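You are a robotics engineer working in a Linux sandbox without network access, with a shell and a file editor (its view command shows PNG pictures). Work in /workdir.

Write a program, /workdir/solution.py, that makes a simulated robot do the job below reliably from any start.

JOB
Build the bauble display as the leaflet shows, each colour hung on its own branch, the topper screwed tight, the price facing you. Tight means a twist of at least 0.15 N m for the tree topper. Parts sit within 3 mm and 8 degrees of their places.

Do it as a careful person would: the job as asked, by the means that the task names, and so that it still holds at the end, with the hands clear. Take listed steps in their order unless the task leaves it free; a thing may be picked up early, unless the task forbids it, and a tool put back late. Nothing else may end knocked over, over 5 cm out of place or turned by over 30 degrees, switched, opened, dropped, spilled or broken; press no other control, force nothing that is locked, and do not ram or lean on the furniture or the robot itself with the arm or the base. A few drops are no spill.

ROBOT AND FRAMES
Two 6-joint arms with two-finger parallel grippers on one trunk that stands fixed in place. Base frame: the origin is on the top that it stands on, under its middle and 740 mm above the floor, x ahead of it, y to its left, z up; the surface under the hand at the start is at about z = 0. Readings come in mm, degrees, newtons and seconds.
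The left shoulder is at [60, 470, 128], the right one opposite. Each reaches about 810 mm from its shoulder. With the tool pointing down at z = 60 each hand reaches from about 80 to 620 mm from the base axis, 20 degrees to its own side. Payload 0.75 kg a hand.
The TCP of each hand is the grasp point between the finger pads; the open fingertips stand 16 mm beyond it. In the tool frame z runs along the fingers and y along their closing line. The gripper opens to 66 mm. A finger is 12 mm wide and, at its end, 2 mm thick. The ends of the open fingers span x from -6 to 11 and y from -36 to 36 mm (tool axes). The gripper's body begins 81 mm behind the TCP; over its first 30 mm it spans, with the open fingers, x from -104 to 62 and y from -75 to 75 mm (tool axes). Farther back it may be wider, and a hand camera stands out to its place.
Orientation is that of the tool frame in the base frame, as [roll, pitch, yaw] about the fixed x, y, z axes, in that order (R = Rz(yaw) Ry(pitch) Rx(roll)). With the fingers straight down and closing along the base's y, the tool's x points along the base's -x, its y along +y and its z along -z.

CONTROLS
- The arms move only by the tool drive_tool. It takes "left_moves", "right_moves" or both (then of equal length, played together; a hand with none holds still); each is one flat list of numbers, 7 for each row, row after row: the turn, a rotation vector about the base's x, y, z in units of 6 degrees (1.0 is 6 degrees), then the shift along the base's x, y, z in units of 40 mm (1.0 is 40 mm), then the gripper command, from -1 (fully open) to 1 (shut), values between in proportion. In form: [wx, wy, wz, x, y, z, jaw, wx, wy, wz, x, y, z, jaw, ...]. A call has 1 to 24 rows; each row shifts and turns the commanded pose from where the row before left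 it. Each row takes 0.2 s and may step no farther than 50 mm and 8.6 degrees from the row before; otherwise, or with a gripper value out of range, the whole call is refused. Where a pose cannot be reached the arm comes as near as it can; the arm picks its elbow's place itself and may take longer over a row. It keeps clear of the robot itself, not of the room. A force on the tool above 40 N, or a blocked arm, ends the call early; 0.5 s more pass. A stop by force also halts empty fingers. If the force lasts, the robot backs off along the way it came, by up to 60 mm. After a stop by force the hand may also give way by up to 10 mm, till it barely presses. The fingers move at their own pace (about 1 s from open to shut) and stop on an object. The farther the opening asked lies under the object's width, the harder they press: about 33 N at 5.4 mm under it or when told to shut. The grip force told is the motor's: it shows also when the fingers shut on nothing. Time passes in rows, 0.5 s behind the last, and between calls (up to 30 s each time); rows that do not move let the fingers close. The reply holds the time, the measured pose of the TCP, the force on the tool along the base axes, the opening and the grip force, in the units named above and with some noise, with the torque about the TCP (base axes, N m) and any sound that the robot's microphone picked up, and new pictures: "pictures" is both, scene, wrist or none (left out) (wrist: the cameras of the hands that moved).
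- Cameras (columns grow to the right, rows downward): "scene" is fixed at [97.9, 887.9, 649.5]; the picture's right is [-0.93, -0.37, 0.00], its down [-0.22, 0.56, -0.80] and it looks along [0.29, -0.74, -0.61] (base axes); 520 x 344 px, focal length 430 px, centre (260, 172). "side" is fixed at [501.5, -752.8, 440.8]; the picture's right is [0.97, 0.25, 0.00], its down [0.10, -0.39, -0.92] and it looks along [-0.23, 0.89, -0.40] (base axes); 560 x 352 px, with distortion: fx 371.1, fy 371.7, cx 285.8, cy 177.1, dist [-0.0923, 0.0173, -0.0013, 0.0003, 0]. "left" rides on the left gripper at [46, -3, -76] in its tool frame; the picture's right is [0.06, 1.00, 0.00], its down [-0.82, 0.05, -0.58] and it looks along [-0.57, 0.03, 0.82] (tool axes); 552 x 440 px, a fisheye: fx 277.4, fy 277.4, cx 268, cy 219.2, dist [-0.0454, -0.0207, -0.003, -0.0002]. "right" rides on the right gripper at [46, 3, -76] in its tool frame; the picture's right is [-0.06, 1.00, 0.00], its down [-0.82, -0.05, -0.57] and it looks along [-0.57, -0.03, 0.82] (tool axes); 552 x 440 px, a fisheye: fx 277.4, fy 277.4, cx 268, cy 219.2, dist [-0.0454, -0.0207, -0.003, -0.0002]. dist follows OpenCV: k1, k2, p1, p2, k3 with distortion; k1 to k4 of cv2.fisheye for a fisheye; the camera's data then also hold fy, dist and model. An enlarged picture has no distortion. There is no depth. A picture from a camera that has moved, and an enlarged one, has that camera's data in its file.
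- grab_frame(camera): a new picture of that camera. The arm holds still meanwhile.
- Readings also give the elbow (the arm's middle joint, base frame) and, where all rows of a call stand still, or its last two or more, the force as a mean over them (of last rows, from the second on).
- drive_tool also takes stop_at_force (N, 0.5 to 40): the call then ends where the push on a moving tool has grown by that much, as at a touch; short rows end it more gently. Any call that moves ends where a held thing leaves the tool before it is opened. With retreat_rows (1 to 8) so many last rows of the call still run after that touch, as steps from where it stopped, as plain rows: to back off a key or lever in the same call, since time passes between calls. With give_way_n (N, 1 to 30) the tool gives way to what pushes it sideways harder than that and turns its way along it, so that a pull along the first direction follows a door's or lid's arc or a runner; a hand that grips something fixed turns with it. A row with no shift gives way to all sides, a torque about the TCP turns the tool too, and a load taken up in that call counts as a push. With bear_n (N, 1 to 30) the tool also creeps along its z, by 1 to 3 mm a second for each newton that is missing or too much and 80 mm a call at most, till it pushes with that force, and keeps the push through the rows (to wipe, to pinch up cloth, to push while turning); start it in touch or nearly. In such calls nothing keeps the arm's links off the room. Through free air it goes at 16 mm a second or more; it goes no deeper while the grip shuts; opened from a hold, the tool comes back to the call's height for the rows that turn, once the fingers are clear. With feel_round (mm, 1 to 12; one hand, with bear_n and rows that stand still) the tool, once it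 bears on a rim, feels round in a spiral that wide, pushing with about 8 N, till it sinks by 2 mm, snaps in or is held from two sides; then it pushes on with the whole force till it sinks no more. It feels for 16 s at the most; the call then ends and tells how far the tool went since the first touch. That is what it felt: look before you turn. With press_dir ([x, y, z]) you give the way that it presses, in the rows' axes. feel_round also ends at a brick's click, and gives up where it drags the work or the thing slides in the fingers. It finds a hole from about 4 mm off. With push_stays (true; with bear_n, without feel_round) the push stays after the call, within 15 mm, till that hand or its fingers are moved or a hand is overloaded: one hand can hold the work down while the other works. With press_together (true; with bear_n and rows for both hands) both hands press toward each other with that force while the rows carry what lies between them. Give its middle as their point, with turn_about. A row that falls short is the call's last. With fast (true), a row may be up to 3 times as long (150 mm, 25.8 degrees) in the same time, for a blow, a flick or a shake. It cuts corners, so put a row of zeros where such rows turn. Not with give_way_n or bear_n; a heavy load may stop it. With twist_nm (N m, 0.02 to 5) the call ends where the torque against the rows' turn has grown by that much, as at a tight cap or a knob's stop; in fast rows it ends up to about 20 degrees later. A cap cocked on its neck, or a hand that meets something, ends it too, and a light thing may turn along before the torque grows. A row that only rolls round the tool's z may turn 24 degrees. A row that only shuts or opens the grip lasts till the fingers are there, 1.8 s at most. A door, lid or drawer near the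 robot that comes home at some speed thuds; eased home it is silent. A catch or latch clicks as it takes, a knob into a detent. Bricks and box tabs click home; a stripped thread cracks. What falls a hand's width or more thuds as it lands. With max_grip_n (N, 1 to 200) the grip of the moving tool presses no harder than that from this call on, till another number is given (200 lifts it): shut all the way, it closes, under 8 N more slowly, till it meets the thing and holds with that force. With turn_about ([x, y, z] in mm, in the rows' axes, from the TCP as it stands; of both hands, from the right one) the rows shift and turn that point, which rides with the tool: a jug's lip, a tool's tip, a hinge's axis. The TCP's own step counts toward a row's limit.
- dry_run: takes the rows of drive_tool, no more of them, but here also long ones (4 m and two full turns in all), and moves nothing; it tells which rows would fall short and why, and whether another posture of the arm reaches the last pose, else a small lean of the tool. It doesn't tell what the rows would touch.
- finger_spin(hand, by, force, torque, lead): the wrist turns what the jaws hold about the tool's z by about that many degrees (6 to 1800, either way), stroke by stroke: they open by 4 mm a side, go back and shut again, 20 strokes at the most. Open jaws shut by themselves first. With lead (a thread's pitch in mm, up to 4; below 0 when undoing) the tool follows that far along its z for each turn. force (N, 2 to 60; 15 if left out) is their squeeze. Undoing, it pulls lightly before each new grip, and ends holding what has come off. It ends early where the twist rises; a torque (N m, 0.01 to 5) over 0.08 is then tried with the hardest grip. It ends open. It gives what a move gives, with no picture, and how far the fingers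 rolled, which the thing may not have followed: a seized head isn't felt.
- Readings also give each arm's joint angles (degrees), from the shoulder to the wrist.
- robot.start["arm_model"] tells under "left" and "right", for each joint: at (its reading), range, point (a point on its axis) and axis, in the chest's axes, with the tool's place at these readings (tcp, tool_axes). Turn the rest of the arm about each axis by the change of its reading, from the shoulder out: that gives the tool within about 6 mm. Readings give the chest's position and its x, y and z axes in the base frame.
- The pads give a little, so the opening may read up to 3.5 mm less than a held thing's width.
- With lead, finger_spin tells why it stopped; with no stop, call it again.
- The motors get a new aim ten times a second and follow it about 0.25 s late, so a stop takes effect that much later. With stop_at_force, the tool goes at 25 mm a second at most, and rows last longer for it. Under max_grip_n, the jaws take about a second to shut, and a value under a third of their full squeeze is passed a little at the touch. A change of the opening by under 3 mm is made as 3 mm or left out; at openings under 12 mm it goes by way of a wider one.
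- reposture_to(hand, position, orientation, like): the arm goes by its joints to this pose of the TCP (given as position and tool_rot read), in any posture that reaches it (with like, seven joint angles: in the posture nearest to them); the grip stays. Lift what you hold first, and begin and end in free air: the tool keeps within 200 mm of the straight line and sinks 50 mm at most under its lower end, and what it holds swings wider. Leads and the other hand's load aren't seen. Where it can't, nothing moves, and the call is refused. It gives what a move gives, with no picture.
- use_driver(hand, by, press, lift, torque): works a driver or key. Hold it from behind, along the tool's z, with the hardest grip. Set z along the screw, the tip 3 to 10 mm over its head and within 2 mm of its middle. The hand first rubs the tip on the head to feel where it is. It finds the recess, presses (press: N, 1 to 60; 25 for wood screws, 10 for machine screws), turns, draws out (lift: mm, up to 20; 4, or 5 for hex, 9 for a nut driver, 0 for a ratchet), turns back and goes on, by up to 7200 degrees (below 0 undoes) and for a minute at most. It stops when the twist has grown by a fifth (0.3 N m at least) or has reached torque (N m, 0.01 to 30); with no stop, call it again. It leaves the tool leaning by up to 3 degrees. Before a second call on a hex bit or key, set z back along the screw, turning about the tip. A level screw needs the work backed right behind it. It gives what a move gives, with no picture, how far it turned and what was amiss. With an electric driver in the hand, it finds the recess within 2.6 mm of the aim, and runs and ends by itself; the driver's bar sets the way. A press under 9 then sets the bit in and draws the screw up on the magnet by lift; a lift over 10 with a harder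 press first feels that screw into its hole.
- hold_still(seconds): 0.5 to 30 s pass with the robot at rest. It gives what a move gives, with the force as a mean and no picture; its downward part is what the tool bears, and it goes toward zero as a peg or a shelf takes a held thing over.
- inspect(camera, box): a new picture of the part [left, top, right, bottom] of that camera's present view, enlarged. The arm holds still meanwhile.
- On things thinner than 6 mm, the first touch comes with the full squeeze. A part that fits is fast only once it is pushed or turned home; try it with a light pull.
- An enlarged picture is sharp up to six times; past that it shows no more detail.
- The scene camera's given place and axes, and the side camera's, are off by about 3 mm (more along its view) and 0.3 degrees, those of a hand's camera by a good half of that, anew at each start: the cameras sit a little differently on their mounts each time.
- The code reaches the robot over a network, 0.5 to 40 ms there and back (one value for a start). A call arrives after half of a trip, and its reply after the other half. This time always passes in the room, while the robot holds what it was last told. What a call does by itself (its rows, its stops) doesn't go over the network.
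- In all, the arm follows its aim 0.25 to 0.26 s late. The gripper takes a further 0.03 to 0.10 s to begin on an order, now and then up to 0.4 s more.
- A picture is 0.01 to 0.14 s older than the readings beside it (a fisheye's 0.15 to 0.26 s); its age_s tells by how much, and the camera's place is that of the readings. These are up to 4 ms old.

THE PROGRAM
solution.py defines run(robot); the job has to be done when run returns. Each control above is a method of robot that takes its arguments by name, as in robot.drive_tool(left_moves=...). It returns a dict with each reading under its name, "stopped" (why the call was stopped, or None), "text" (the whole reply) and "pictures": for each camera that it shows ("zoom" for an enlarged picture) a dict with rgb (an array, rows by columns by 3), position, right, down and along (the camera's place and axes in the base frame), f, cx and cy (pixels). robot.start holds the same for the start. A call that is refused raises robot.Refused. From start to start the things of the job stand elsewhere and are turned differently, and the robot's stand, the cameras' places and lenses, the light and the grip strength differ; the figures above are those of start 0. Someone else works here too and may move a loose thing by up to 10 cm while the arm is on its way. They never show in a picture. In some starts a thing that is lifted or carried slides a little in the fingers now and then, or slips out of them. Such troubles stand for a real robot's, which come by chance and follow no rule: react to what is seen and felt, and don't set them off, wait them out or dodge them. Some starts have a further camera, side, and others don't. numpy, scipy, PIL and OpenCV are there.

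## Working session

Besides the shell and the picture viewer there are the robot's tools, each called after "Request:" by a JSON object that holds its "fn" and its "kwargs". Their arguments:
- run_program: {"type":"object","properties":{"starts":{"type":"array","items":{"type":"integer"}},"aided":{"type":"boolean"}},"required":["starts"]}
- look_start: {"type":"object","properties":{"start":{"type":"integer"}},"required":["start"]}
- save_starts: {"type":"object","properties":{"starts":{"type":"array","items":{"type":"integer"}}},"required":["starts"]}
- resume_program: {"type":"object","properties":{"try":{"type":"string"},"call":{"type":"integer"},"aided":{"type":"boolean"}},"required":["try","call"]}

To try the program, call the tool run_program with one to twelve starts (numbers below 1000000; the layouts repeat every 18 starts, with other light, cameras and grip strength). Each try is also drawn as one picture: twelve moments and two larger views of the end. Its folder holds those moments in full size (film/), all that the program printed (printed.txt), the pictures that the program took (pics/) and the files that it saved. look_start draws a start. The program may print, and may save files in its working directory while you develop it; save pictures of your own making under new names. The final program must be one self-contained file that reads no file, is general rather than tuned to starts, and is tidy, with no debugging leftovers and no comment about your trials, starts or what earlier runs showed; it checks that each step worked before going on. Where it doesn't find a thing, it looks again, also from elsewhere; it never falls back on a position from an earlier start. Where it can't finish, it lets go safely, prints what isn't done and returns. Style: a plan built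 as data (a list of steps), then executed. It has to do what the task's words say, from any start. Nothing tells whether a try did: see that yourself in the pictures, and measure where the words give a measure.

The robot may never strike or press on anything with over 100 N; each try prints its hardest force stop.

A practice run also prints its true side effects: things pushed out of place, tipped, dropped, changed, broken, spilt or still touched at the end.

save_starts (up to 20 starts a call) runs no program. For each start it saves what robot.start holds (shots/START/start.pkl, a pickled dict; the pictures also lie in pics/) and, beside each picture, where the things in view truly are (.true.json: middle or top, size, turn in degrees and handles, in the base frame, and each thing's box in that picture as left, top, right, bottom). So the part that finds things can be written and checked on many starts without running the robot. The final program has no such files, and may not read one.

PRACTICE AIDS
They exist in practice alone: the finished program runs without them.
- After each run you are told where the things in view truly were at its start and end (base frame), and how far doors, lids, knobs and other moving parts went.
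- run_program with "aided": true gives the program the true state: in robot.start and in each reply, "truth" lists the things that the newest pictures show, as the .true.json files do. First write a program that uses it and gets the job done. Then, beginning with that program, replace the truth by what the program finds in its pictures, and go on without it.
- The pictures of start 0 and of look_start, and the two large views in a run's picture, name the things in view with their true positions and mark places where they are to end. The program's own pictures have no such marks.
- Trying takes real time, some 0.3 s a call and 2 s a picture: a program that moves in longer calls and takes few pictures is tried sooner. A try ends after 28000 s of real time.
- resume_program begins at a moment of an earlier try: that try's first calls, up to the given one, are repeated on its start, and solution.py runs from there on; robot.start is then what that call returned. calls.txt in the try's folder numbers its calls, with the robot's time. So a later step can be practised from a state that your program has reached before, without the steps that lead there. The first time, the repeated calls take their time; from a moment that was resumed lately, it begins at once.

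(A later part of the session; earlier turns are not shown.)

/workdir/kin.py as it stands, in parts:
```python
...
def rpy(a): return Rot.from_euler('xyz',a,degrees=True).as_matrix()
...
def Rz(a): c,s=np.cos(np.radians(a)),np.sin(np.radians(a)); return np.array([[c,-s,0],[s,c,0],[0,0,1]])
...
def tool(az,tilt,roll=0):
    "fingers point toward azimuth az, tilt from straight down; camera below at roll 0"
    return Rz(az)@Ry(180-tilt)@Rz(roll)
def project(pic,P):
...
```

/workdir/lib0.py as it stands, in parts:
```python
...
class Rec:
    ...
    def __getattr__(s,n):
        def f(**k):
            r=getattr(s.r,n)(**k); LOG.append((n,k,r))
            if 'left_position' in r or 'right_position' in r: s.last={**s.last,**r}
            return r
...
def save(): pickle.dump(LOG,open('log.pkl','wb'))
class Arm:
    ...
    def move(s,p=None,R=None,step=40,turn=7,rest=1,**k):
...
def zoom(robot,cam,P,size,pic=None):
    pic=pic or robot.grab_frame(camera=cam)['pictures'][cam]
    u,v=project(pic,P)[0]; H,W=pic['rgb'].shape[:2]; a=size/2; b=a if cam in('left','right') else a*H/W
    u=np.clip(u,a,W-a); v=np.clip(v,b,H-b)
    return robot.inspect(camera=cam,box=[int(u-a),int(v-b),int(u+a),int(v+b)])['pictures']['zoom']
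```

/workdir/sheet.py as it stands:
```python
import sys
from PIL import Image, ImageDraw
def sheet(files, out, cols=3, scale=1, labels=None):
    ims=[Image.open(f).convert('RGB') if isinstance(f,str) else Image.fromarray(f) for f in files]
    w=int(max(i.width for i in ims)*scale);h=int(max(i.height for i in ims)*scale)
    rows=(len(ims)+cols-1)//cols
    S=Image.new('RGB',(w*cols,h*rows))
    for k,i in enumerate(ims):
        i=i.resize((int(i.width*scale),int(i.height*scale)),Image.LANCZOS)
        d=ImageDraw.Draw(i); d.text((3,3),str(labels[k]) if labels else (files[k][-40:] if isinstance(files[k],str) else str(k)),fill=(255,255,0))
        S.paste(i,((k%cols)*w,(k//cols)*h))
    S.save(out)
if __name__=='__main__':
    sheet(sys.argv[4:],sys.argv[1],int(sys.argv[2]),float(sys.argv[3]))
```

View /workdir/v/a.png

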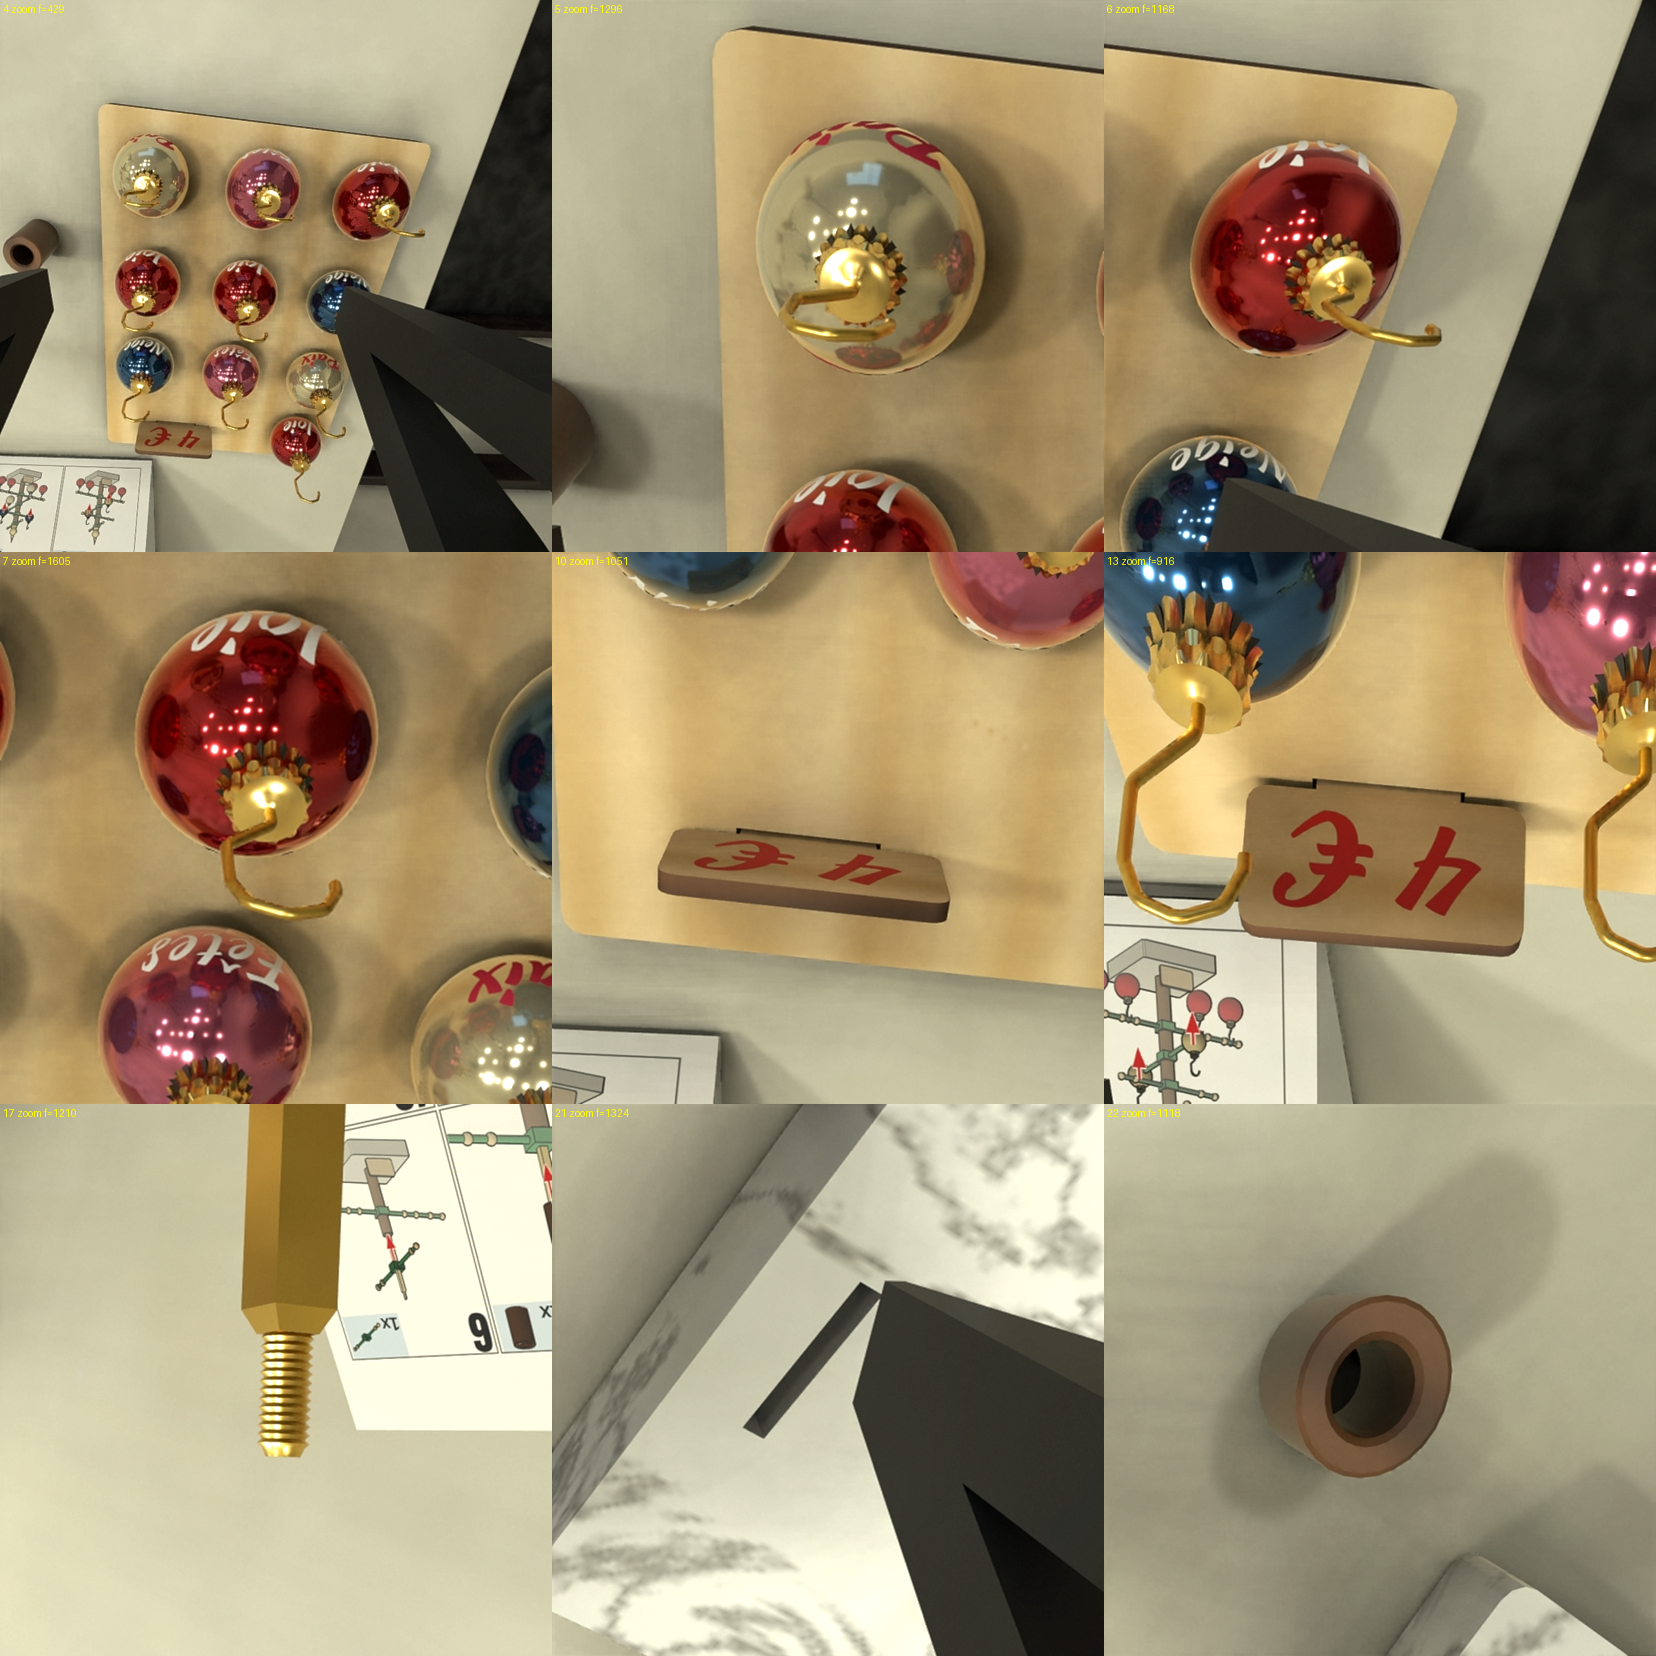

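View /workdir/v/b.png

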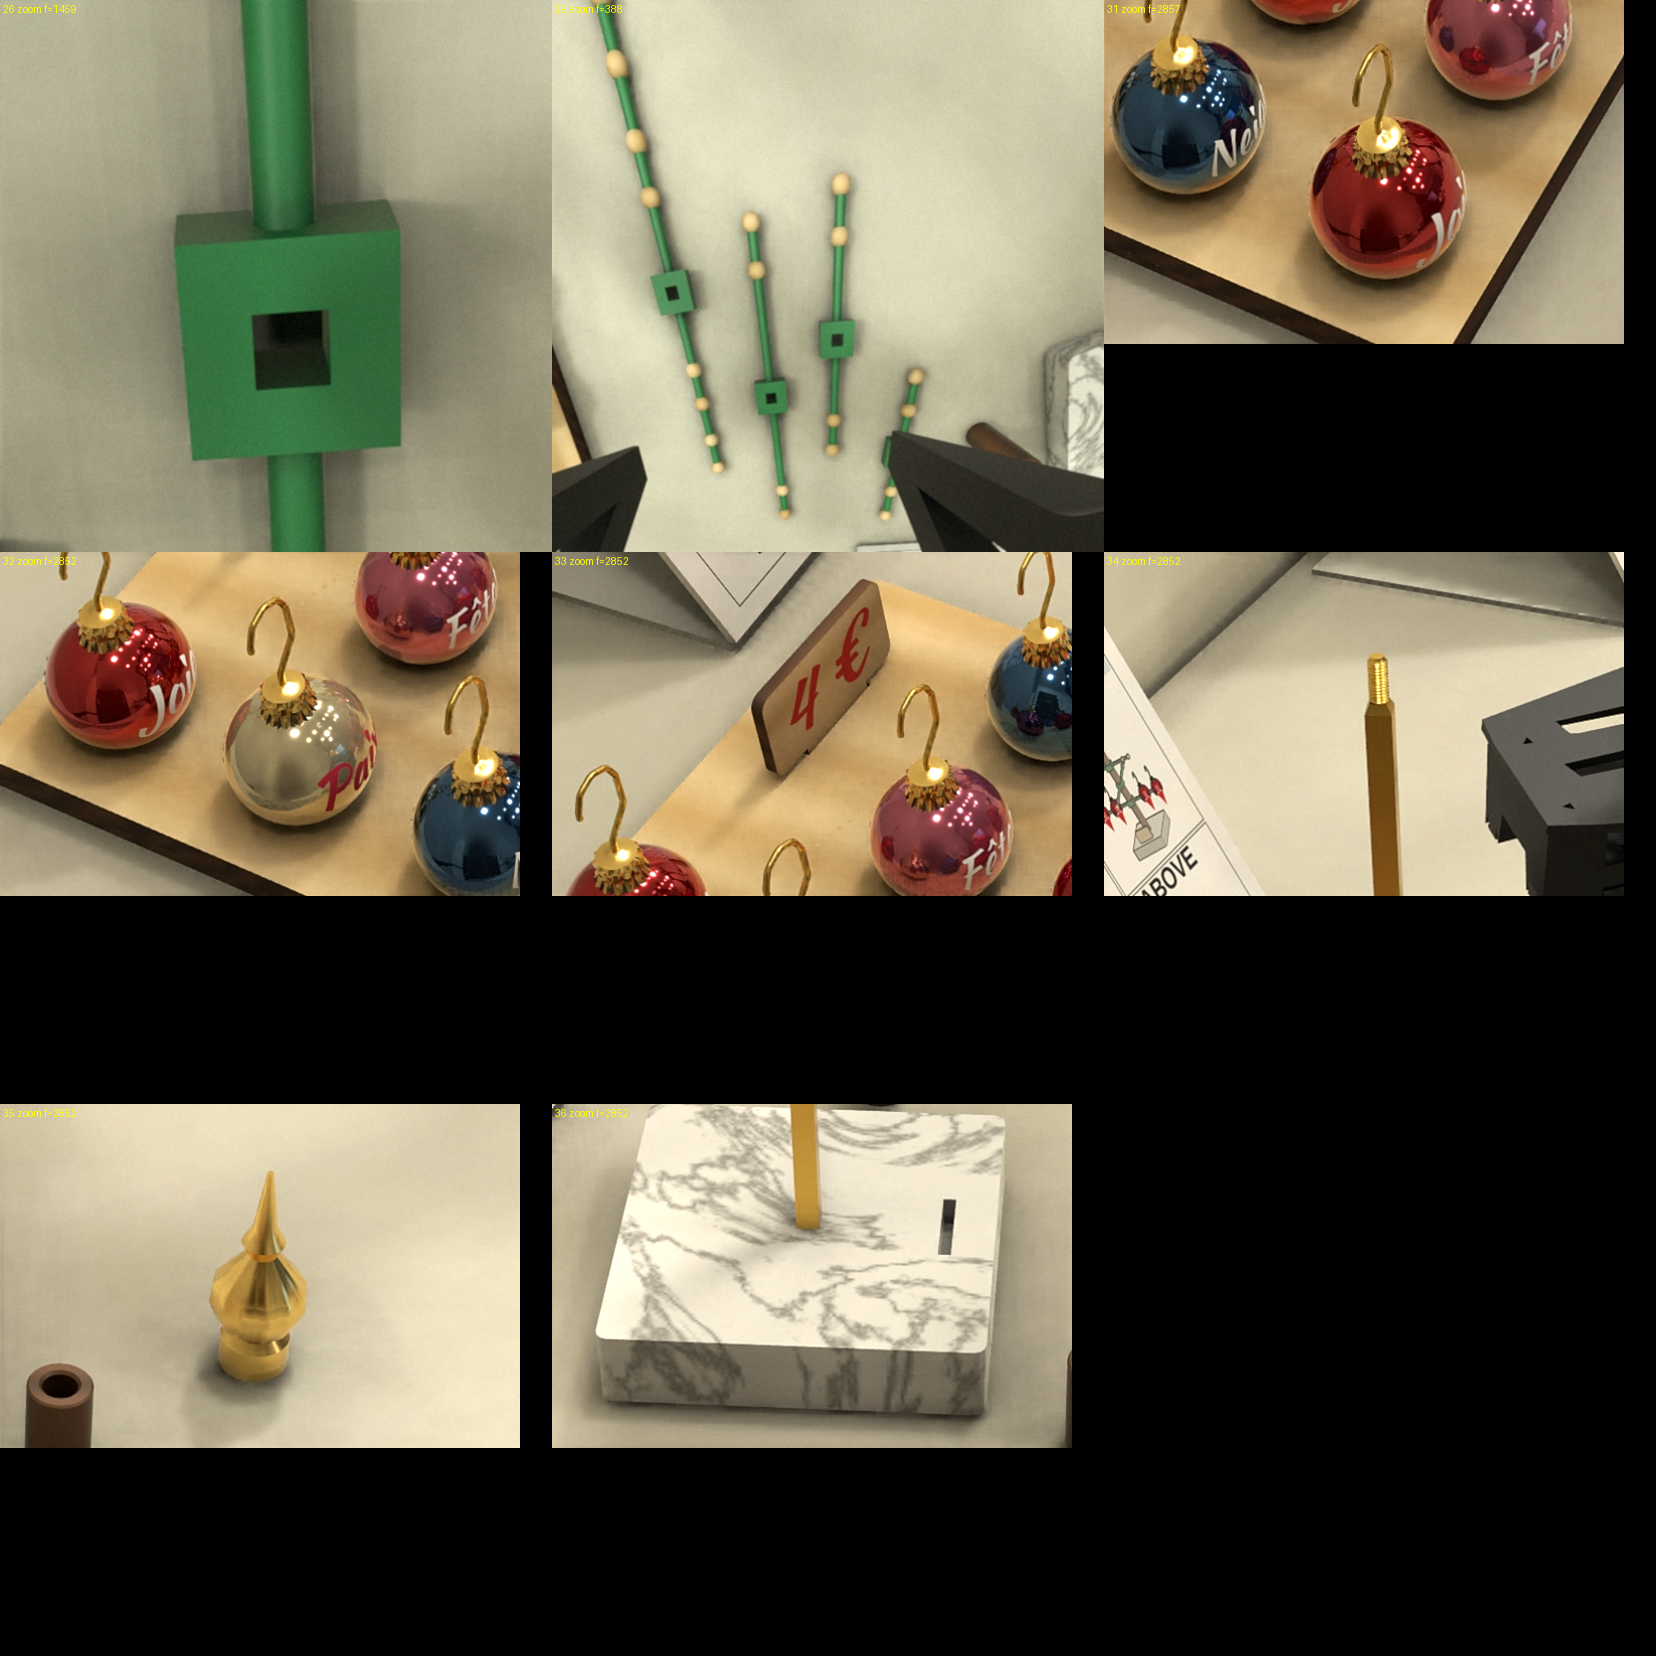

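```bash
cd /workdir; cat kin.py lib0.py > solution.py; cat >> solution.py <<'E'
def run(robot):
    robot=Rec(robot)
    try:
        L=Arm(robot,'left'); R=Arm(robot,'right')
        R.move([120,-250,150],tool(45,0))
        L.move([250,200,300],tool(0,0))
        L.move([250,100,200],tool(0,0))
        cam=robot.start['pictures']['side']['position']
        P=np.array([250,100,200.]); y=P+[0,0,60]-cam; y/=np.linalg.norm(y)
        z=np.array([0,0,-1.]); z-=y*(z@y); z/=np.linalg.norm(z); R0=np.array([np.cross(y,z),y,z]).T
        L.move(P,R0,rest=3)
        pic=robot.grab_frame(camera='side')['pictures']['side']
        zoom(robot,'side',P+[0,0,70],170,pic); zoom(robot,'side',P+[0,0,30],94,pic)
        L.move(P,R0@Rz(90),rest=3)
        zoom(robot,'side',P+[0,0,70],170,pic); zoom(robot,'side',P+[0,0,30],94,pic)
        L.jaw=1; L.move(P,R0@Rz(90),rest=8)
        zoom(robot,'side',P+[0,0,70],170,pic); zoom(robot,'side',P+[0,0,30],94,pic)
        L.jaw=-1; L.move([250,300,250],tool(0,0))
        R.move([300,-100,200],tool(30,20))
        R.move([440,0,140],tool(20,40))
        pic=robot.grab_frame(camera='right')['pictures']['right']
        for x,y in ((170,100),(250,100),(330,100),(170,180),(250,180),(330,180)):
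            robot.inspect(camera='right',box=[x,y,x+90,y+90])
    finally: save()
E
```

```text
(no output)
```

Request:
{"fn": "run_program", "kwargs": {"starts": [0]}}

```text
start 0: the program ran to its end; ended at 20 s after 23 calls; force stops 0; side effects: none; picture: runs/005_start0/film.png
truly, at the start (base frame, mm): marble base middle [373.0, 154.0, 141.0], turned -82.0 degrees; long sleeve middle [444.0, -2.0, 38.0], turned -101.0 degrees; longest branch middle [346.0, -242.0, 7.0], turned 13.0 degrees; hooked bauble middle [256.0, 486.0, 47.0], turned -98.0 degrees; hooked bauble middle [307.0, 418.0, 47.0], turned -98.0 degrees; hooked bauble middle [299.0, 359.0, 47.0], turned -98.0 degrees; hooked bauble middle [434.0, 462.0, 47.0], turned -98.0 degrees; short sleeve middle [158.0, 228.0, 18.0], turned -79.0 degrees; long branch middle [376.0, -155.0, 7.0], turned -4.0 degrees; hooked bauble middle [240.0, 367.0, 47.0], turned -98.0 degrees; hooked bauble middle [375.0, 470.0, 47.0], turned -98.0 degrees; short sleeve middle [355.0, 278.0, 18.0], turned -93.0 degrees; short branch middle [357.0, -102.0, 7.0], turned -1.0 degrees; hooked bauble middle [315.0, 478.0, 47.0], turned -98.0 degrees; hooked bauble middle [359.0, 351.0, 47.0], turned -98.0 degrees; short sleeve middle [401.0, 270.0, 18.0], turned -54.0 degrees
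truly, at the end (base frame, mm): marble base middle [373.0, 154.0, 141.0], turned -82.0 degrees; long sleeve middle [444.0, -2.0, 38.0], turned -101.0 degrees; longest branch middle [346.0, -242.0, 7.0], turned 13.0 degrees; hooked bauble middle [256.0, 486.0, 47.0], turned -98.0 degrees; hooked bauble middle [307.0, 418.0, 47.0], turned -98.0 degrees; hooked bauble middle [299.0, 359.0, 47.0], turned -98.0 degrees; hooked bauble middle [434.0, 462.0, 47.0], turned -98.0 degrees; short sleeve middle [158.0, 228.0, 18.0], turned -79.0 degrees; long branch middle [376.0, -155.0, 7.0], turned -4.0 degrees; hooked bauble middle [240.0, 367.0, 47.0], turned -98.0 degrees; hooked bauble middle [375.0, 470.0, 47.0], turned -98.0 degrees; short sleeve middle [355.0, 278.0, 18.0], turned -93.0 degrees; short branch middle [357.0, -102.0, 7.0], turned -1.0 degrees; hooked bauble middle [315.0, 478.0, 47.0], turned -98.0 degrees; hooked bauble middle [359.0, 351.0, 47.0], turned -98.0 degrees; short sleeve middle [401.0, 270.0, 18.0], turned -54.0 degrees
```

```bash
cd /workdir; cat > g.py <<'E'
import pickle,cv2
from kin import *
from sheet import sheet
L=pickle.load(open('runs/005_start0/log.pkl','rb'))
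out=[];last=None;oth=[]
for n,k,r in L:
    if 'left_position' in r: last=r
    if n=='inspect' and k['camera']=='side':
        z=r['pictures']['zoom']; p=np.array(last['left_position']); R=rpy(last['left_tool_rot'])
        ax=0 if len(out)<2 else 1
        s=3 ; U,V=np.meshgrid((np.arange(720)-360)/s,(np.arange(660)-570)/s)
        P=p+U.reshape(-1,1)*R[:,ax]+V.reshape(-1,1)*R[:,2]
        uv=project(z,P).astype(np.float32).reshape(660,720,2)
        im=cv2.remap(z['rgb'],uv[...,0],uv[...,1],cv2.INTER_CUBIC); im=(255*(im/255.)**0.55).astype(np.uint8)
        for g in range(-120,121,20): cv2.line(im,(360+g*s,0),(360+g*s,660),(255,0,0) if g==0 else (0,160,255),1); cv2.putText(im,str(g),(362+g*s,655),0,.4,(255,255,0))
        for g in range(-180,21,20): cv2.line(im,(0,570+g*s),(720,570+g*s),(255,0,0) if g==0 else (0,160,255),1); cv2.putText(im,str(g),(2,568+g*s),0,.4,(255,255,0))
        out.append(im)
    elif n=='inspect': oth.append(r['pictures']['zoom']['rgb'][::-1,::-1].copy())
sheet([out[0],out[1],out[2],out[4]],'v/a.png',2); sheet(oth[::-1],'v/b.png',3,0.8)
E
python3 g.py
```

```text
(no output)
```

View /workdir/v/a.png

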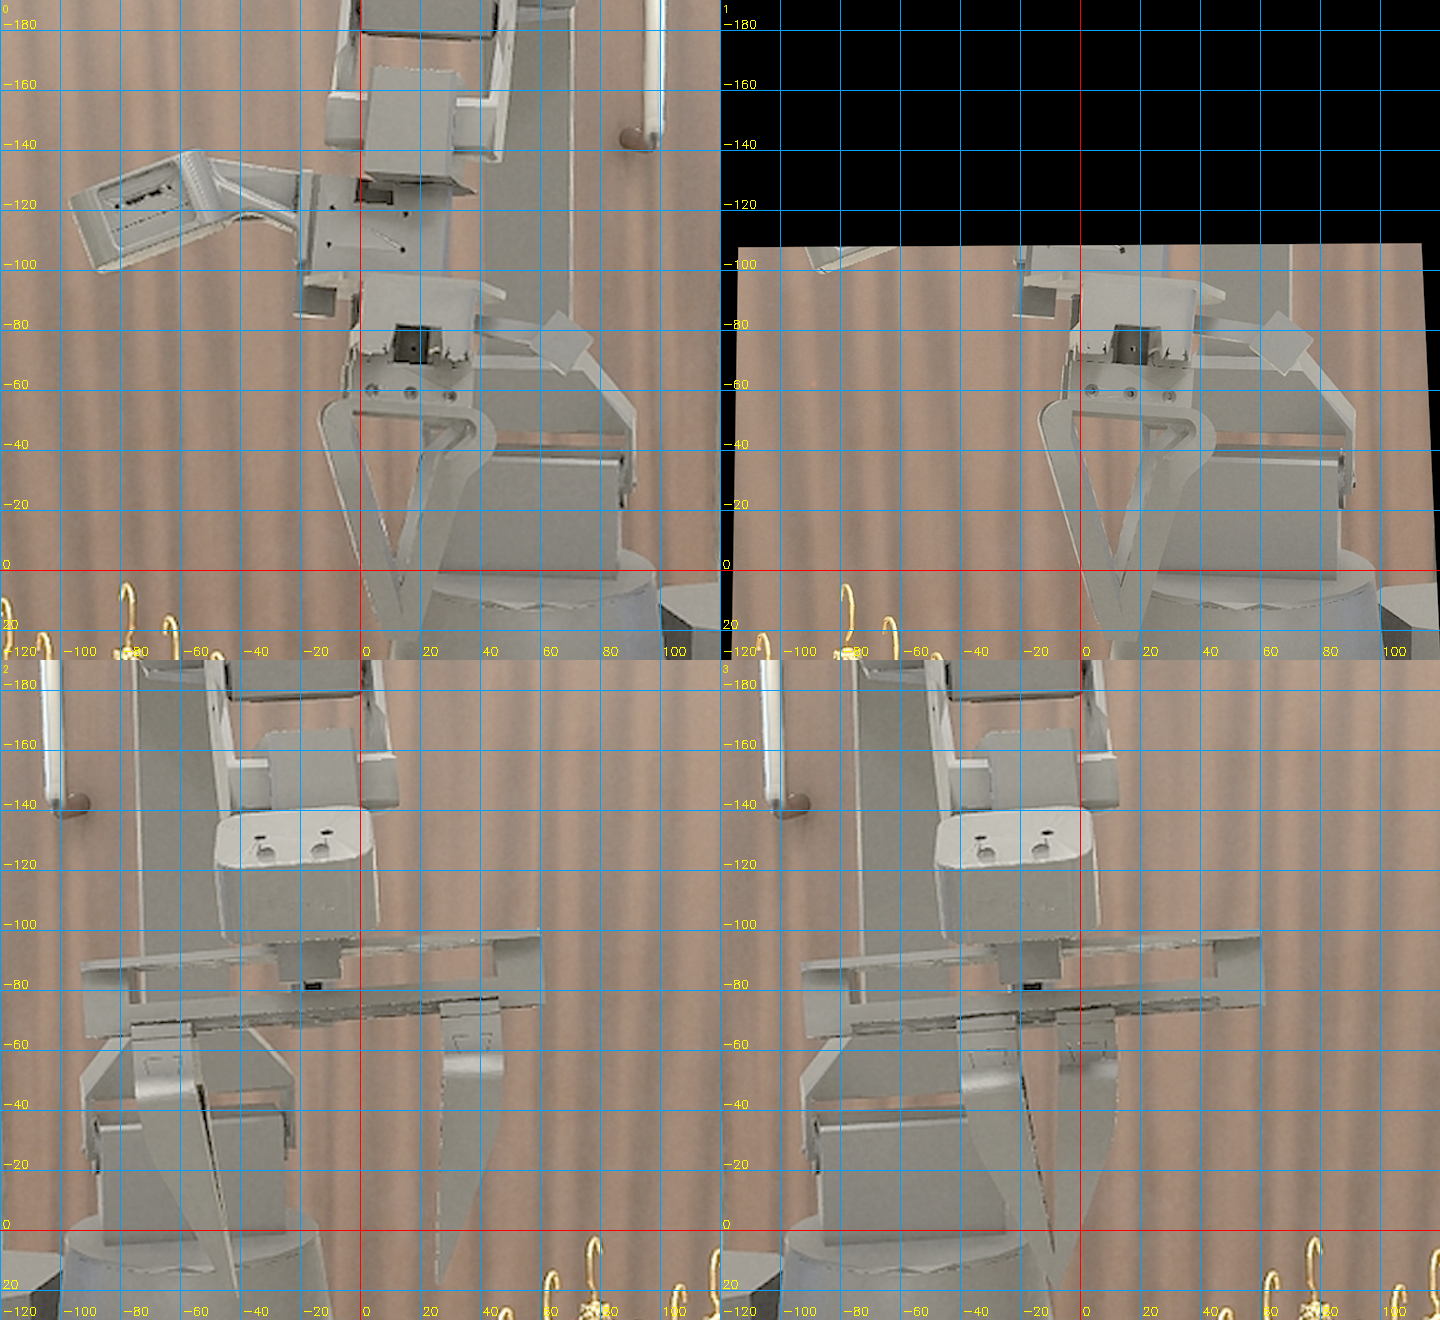

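View /workdir/v/b.png

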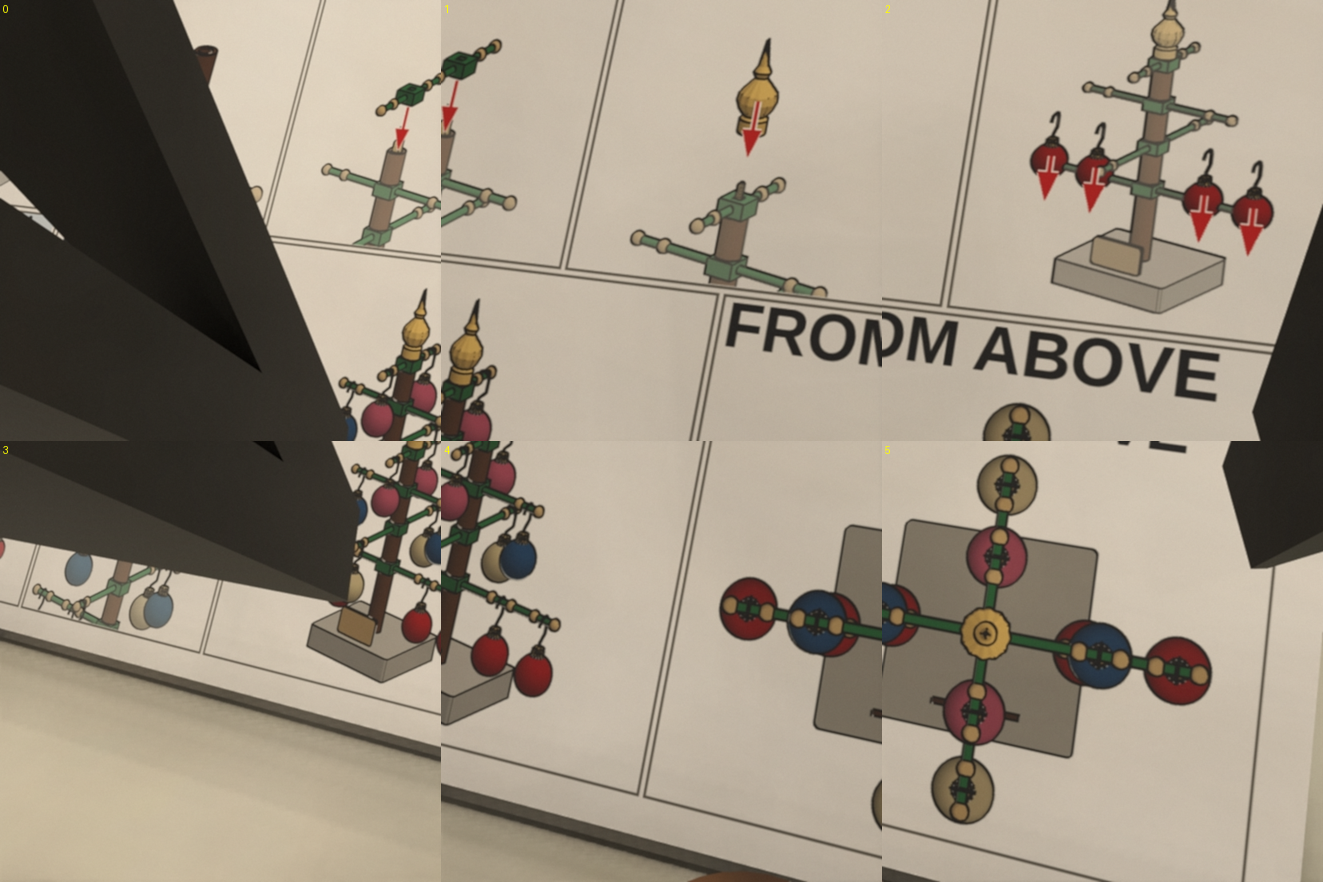

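```bash
cd /workdir
mkdir -p src; cat > src/a_geom.py <<'E'
# ---------------------------------------------------------------- poses

def turn(vector):
    """Rotation matrix of a rotation vector in degrees."""
    return cv2.Rodrigues(np.radians(np.asarray(vector, float)))[0]


def turn_vector(R):
    return np.degrees(Rotation.from_matrix(R).as_rotvec())


def rot_x(a):
    return turn([a, 0, 0])


def rot_y(a):
    return turn([0, a, 0])


def rot_z(a):
    return turn([0, 0, a])


def pose(p=(0, 0, 0), R=None):
    T = np.eye(4)
    T[:3, 3] = p
    if R is not None:
        T[:3, :3] = R
    return T


def upright(x, y, z=0.0, yaw=0.0):
    return pose((x, y, z), rot_z(yaw))


def inverse(T):
    return pose(-T[:3, :3].T @ T[:3, 3], T[:3, :3].T)


def carry(T, points):
    return np.asarray(points, float) @ T[:3, :3].T + T[:3, 3]


def shifted(T, d):
    return pose(T[:3, 3] + d, T[:3, :3])


def nudged(T, d):
    """T shifted by d[:3] and turned by d[3:] about its own origin, in the outer axes."""
    return pose(T[:3, 3] + d[:3], turn(d[3:]) @ T[:3, :3])


def difference(A, B):
    """The nudge that takes B to A."""
    return np.r_[A[:3, 3] - B[:3, 3], turn_vector(A[:3, :3] @ B[:3, :3].T)]


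def heading(v):
    return float(np.degrees(np.arctan2(v[1], v[0])))


def wrap(a, period=360.0):
    return (a + period / 2) % period - period / 2


def unit(v):
    v = np.asarray(v, float)
    return v / (np.linalg.norm(v, axis=-1, keepdims=True) + 1e-12)


def lean(T):
    """Degrees between the z axis of T and the vertical."""
    return float(np.degrees(np.arccos(np.clip(T[2, 2], -1, 1))))


def pointing(azimuth, tilt):
    """Tool axes with the fingers tilted from straight down toward an azimuth, closing level."""
    return rot_z(azimuth) @ rot_y(180 - tilt)


# ---------------------------------------------------------------- shapes
# Every shape gives its outline as seen from an eye, what it hides, and distances to it.

def along_edges(a, b, spacing):
    """Points spread over the segments a-b, and the segment that each belongs to."""
    counts = np.maximum(1, np.round(np.linalg.norm(b - a, axis=1) / spacing)).astype(int)
    index = np.repeat(np.arange(len(a)), counts)
    step = np.arange(len(index)) - np.repeat(np.cumsum(counts) - counts, counts)
    return a[index] + ((step + 0.5) / counts[index])[:, None] * (b - a)[index], index


class Solid:
    """The convex hull of some points."""

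    def __init__(self, points, material=None, creases=True):
        self.material, self.creases = material, creases
        self.corners = np.asarray(points, float)
        hull = ConvexHull(self.corners)
        self.planes = np.unique(np.round(hull.equations, 6), axis=0)
        edges = []
        for i, (face, neighbours) in enumerate(zip(hull.simplices, hull.neighbors)):
            for k, j in enumerate(neighbours):
                if j > i and hull.equations[i, :3] @ hull.equations[j, :3] < 0.99999:
                    edges.append((face[k - 1], face[k - 2], i, j))
        a, b, i, j = np.array(edges).T
        self.a, self.b = self.corners[a], self.corners[b]
        self.n1, self.n2 = hull.equations[i, :3], hull.equations[j, :3]

    def outline(self, eye, spacing):
        sight = unit(eye - self.a)
        f1, f2 = (sight * self.n1).sum(1), (sight * self.n2).sum(1)
        rim = (f1 > 0) != (f2 > 0)
        sharp = (self.n1 * self.n2).sum(1) < 0.6
        keep = rim | (sharp & (np.minimum(f1, f2) > 0.15) & self.creases)
        points, i = along_edges(self.a[keep], self.b[keep], spacing)
        return points, unit(self.b - self.a)[keep][i], unit(self.n1 + self.n2)[keep][i], rim[keep][i]

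    def hides(self, eye, points, margin):
        start = self.planes[:, :3] @ eye + self.planes[:, 3] - margin
        slope = (points - eye) @ self.planes[:, :3].T
        t = -start / np.where(np.abs(slope) < 1e-9, 1e-9, slope)
        enter = np.where(slope < 0, t, 0).max(1)
        leave = np.where(slope >= 0, t, 1).min(1)
        return enter < np.minimum(leave, 1)

    def distance(self, points):
        return (points @ self.planes[:, :3].T + self.planes[:, 3]).max(1)

    def skin(self, spacing):
        return np.vstack([self.corners, along_edges(self.a, self.b, spacing)[0]])


class Rod:
    """A capsule from a to b; with a = b, a ball."""

    def __init__(self, a, b, radius, material=None):
        self.a, self.b = np.asarray(a, float), np.asarray(b, float)
        self.radius, self.material = radius, material
        self.length = np.linalg.norm(self.b - self.a)

    def outline(self, eye, spacing):
        if self.length > 0:
            axis = unit(self.b - self.a)
            centres = along_edges(self.a[None], self.b[None], spacing)[0]
            toward = eye - self.a - axis * ((eye - self.a) @ axis)
            side = unit(np.cross(axis, toward))
            across = np.repeat([side, -side], len(centres), axis=0)
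            centres = np.vstack([centres, centres])
            tangents = np.tile(axis, (len(centres), 1))
        else:
            toward = eye - self.a
            u = unit(np.cross(toward, [0.3, 0.5, 0.8]))
            v = unit(np.cross(toward, u))
            t = np.linspace(0, 2 * np.pi, max(8, int(2 * np.pi * self.radius / spacing)), endpoint=False)[:, None]
            across, tangents, centres = np.cos(t) * u + np.sin(t) * v, np.cos(t) * v - np.sin(t) * u, self.a
        s = min(self.radius / (np.linalg.norm(toward) + 1e-9), 0.99)
        out = across * np.sqrt(1 - s * s) + unit(toward) * s
        return centres + self.radius * out, tangents, out, np.ones(len(out), bool)

    def hides(self, eye, points, margin):
        ray, axis, gap = points - eye, self.b - self.a, eye - self.a
        rr, ra, aa = (ray * ray).sum(1), ray @ axis, axis @ axis
        s = np.clip((rr * (gap @ axis) - ra * (ray @ gap)) / (rr * aa - ra * ra + 1e-9), 0, 1)
        t = np.clip((s * ra - ray @ gap) / rr, 0, 1)
        return self.distance(eye + t[:, None] * ray) < margin

    def distance(self, points):
        axis = self.b - self.a
        s = np.clip((points - self.a) @ axis / (axis @ axis + 1e-9), 0, 1)
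        return np.linalg.norm(points - self.a - s[:, None] * axis, axis=1) - self.radius

    def skin(self, spacing):
        spine = np.vstack([self.a, along_edges(self.a[None], self.b[None], spacing)[0], self.b])
        ways = np.vstack([np.eye(3), -np.eye(3), unit(list(product((-1, 1), repeat=3)))])
        return np.unique((spine[:, None] + self.radius * ways).reshape(-1, 3), axis=0)


class Hole:
    """The rim of an opening in a flat face. Its material is what shows inside."""

    def __init__(self, corners, normal, material="dark"):
        self.a = np.asarray(corners, float)
        self.b = np.roll(self.a, -1, axis=0)
        self.normal, self.material = np.asarray(normal, float), material

    def outline(self, eye, spacing):
        keep = unit(eye - self.a) @ self.normal > 0.15
        points, i = along_edges(self.a[keep], self.b[keep], spacing)
        tangents = unit(self.b - self.a)[keep][i]
        out = np.cross(tangents, self.normal)
        out *= np.sign(((points - self.a.mean(0)) * out).sum(1))[:, None]
        return points, tangents, out, np.ones(len(out), bool)

    def hides(self, eye, points, margin):
        return np.zeros(len(points), bool)

    def distance(self, points):
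        return np.full(len(points), np.inf)

    def skin(self, spacing):
        return self.a


def ring(radius, z, sides=32):
    t = 2 * np.pi * (np.arange(sides) + 0.5) / sides
    return np.c_[radius * np.cos(t), radius * np.sin(t), np.full(sides, z)]


def rectangle(half_x, half_y, z, corner=0.0, centre=(0, 0)):
    t = np.radians([0, 30, 60, 90] if corner else [45])
    arcs = [(sx * (half_x - corner + corner * np.cos(a)), sy * (half_y - corner + corner * np.sin(a)))
            for sx, sy in ((1, 1), (-1, 1), (-1, -1), (1, -1)) for a in t[::sx * sy]]
    return np.c_[np.array(arcs) + centre, np.full(len(arcs), z)]


def block(low, high, material=None):
    return Solid(list(product(*zip(low, high))), material)


def lathe(profile, material=None, sides=32):
    return Solid(np.vstack([ring(r, z, sides) for r, z in profile]), material, creases=False)


def ball(centre, radius, material=None):
    return Rod(centre, centre, radius, material)

E
cat > src/_head.py <<'E'
from itertools import product

import cv2
import numpy as np
from scipy.optimize import least_squares
from scipy.spatial import ConvexHull
from scipy.spatial.transform import Rotation

E
python3 - <<'E'
import pickle,numpy as np,cv2
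L=pickle.load(open('/workdir/runs/004_start13/log.pkl','rb'))
a=L[17][2]['pictures']['zoom']['rgb']; print(a[150,240:256]); print(a[150,332:348].T)
a=L[26][2]['pictures']['zoom']['rgb']; print(a[350,176:192].T)
E
python3 sheet.py v/a.png 4 0.75 shots/{1,2,5,9,12,14}/pics/000_{right,left}.png
```

```text
[[159 155 130]
 [162 157 130]
 [168 159 129]
 [135 119  83]
 [109  86  42]
 [110  84  34]
 [112  86  33]
 [112  85  33]
 [112  86  33]
 [112  86  33]
 [112  85  33]
 [112  85  32]
 [113  85  32]
 [113  85  33]
 [112  85  33]
 [113  85  33]]
[[100 100 100 100 100  98  95 132 199 204 199 198 199 199 199 199]
 [ 78  78  78  78  78  77  77 120 192 201 196 196 197 197 197 197]
 [ 27  26  26  26  26  27  33  87 168 181 177 176 177 178 178 178]]
[[91 91 91 90 88 83 71 54 41 39 39 40 40 40 40 43]
 [94 93 93 92 91 91 88 83 82 83 86 88 88 87 86 89]
 [76 77 78 76 73 71 64 53 46 45 45 48 48 48 47 50]]
```

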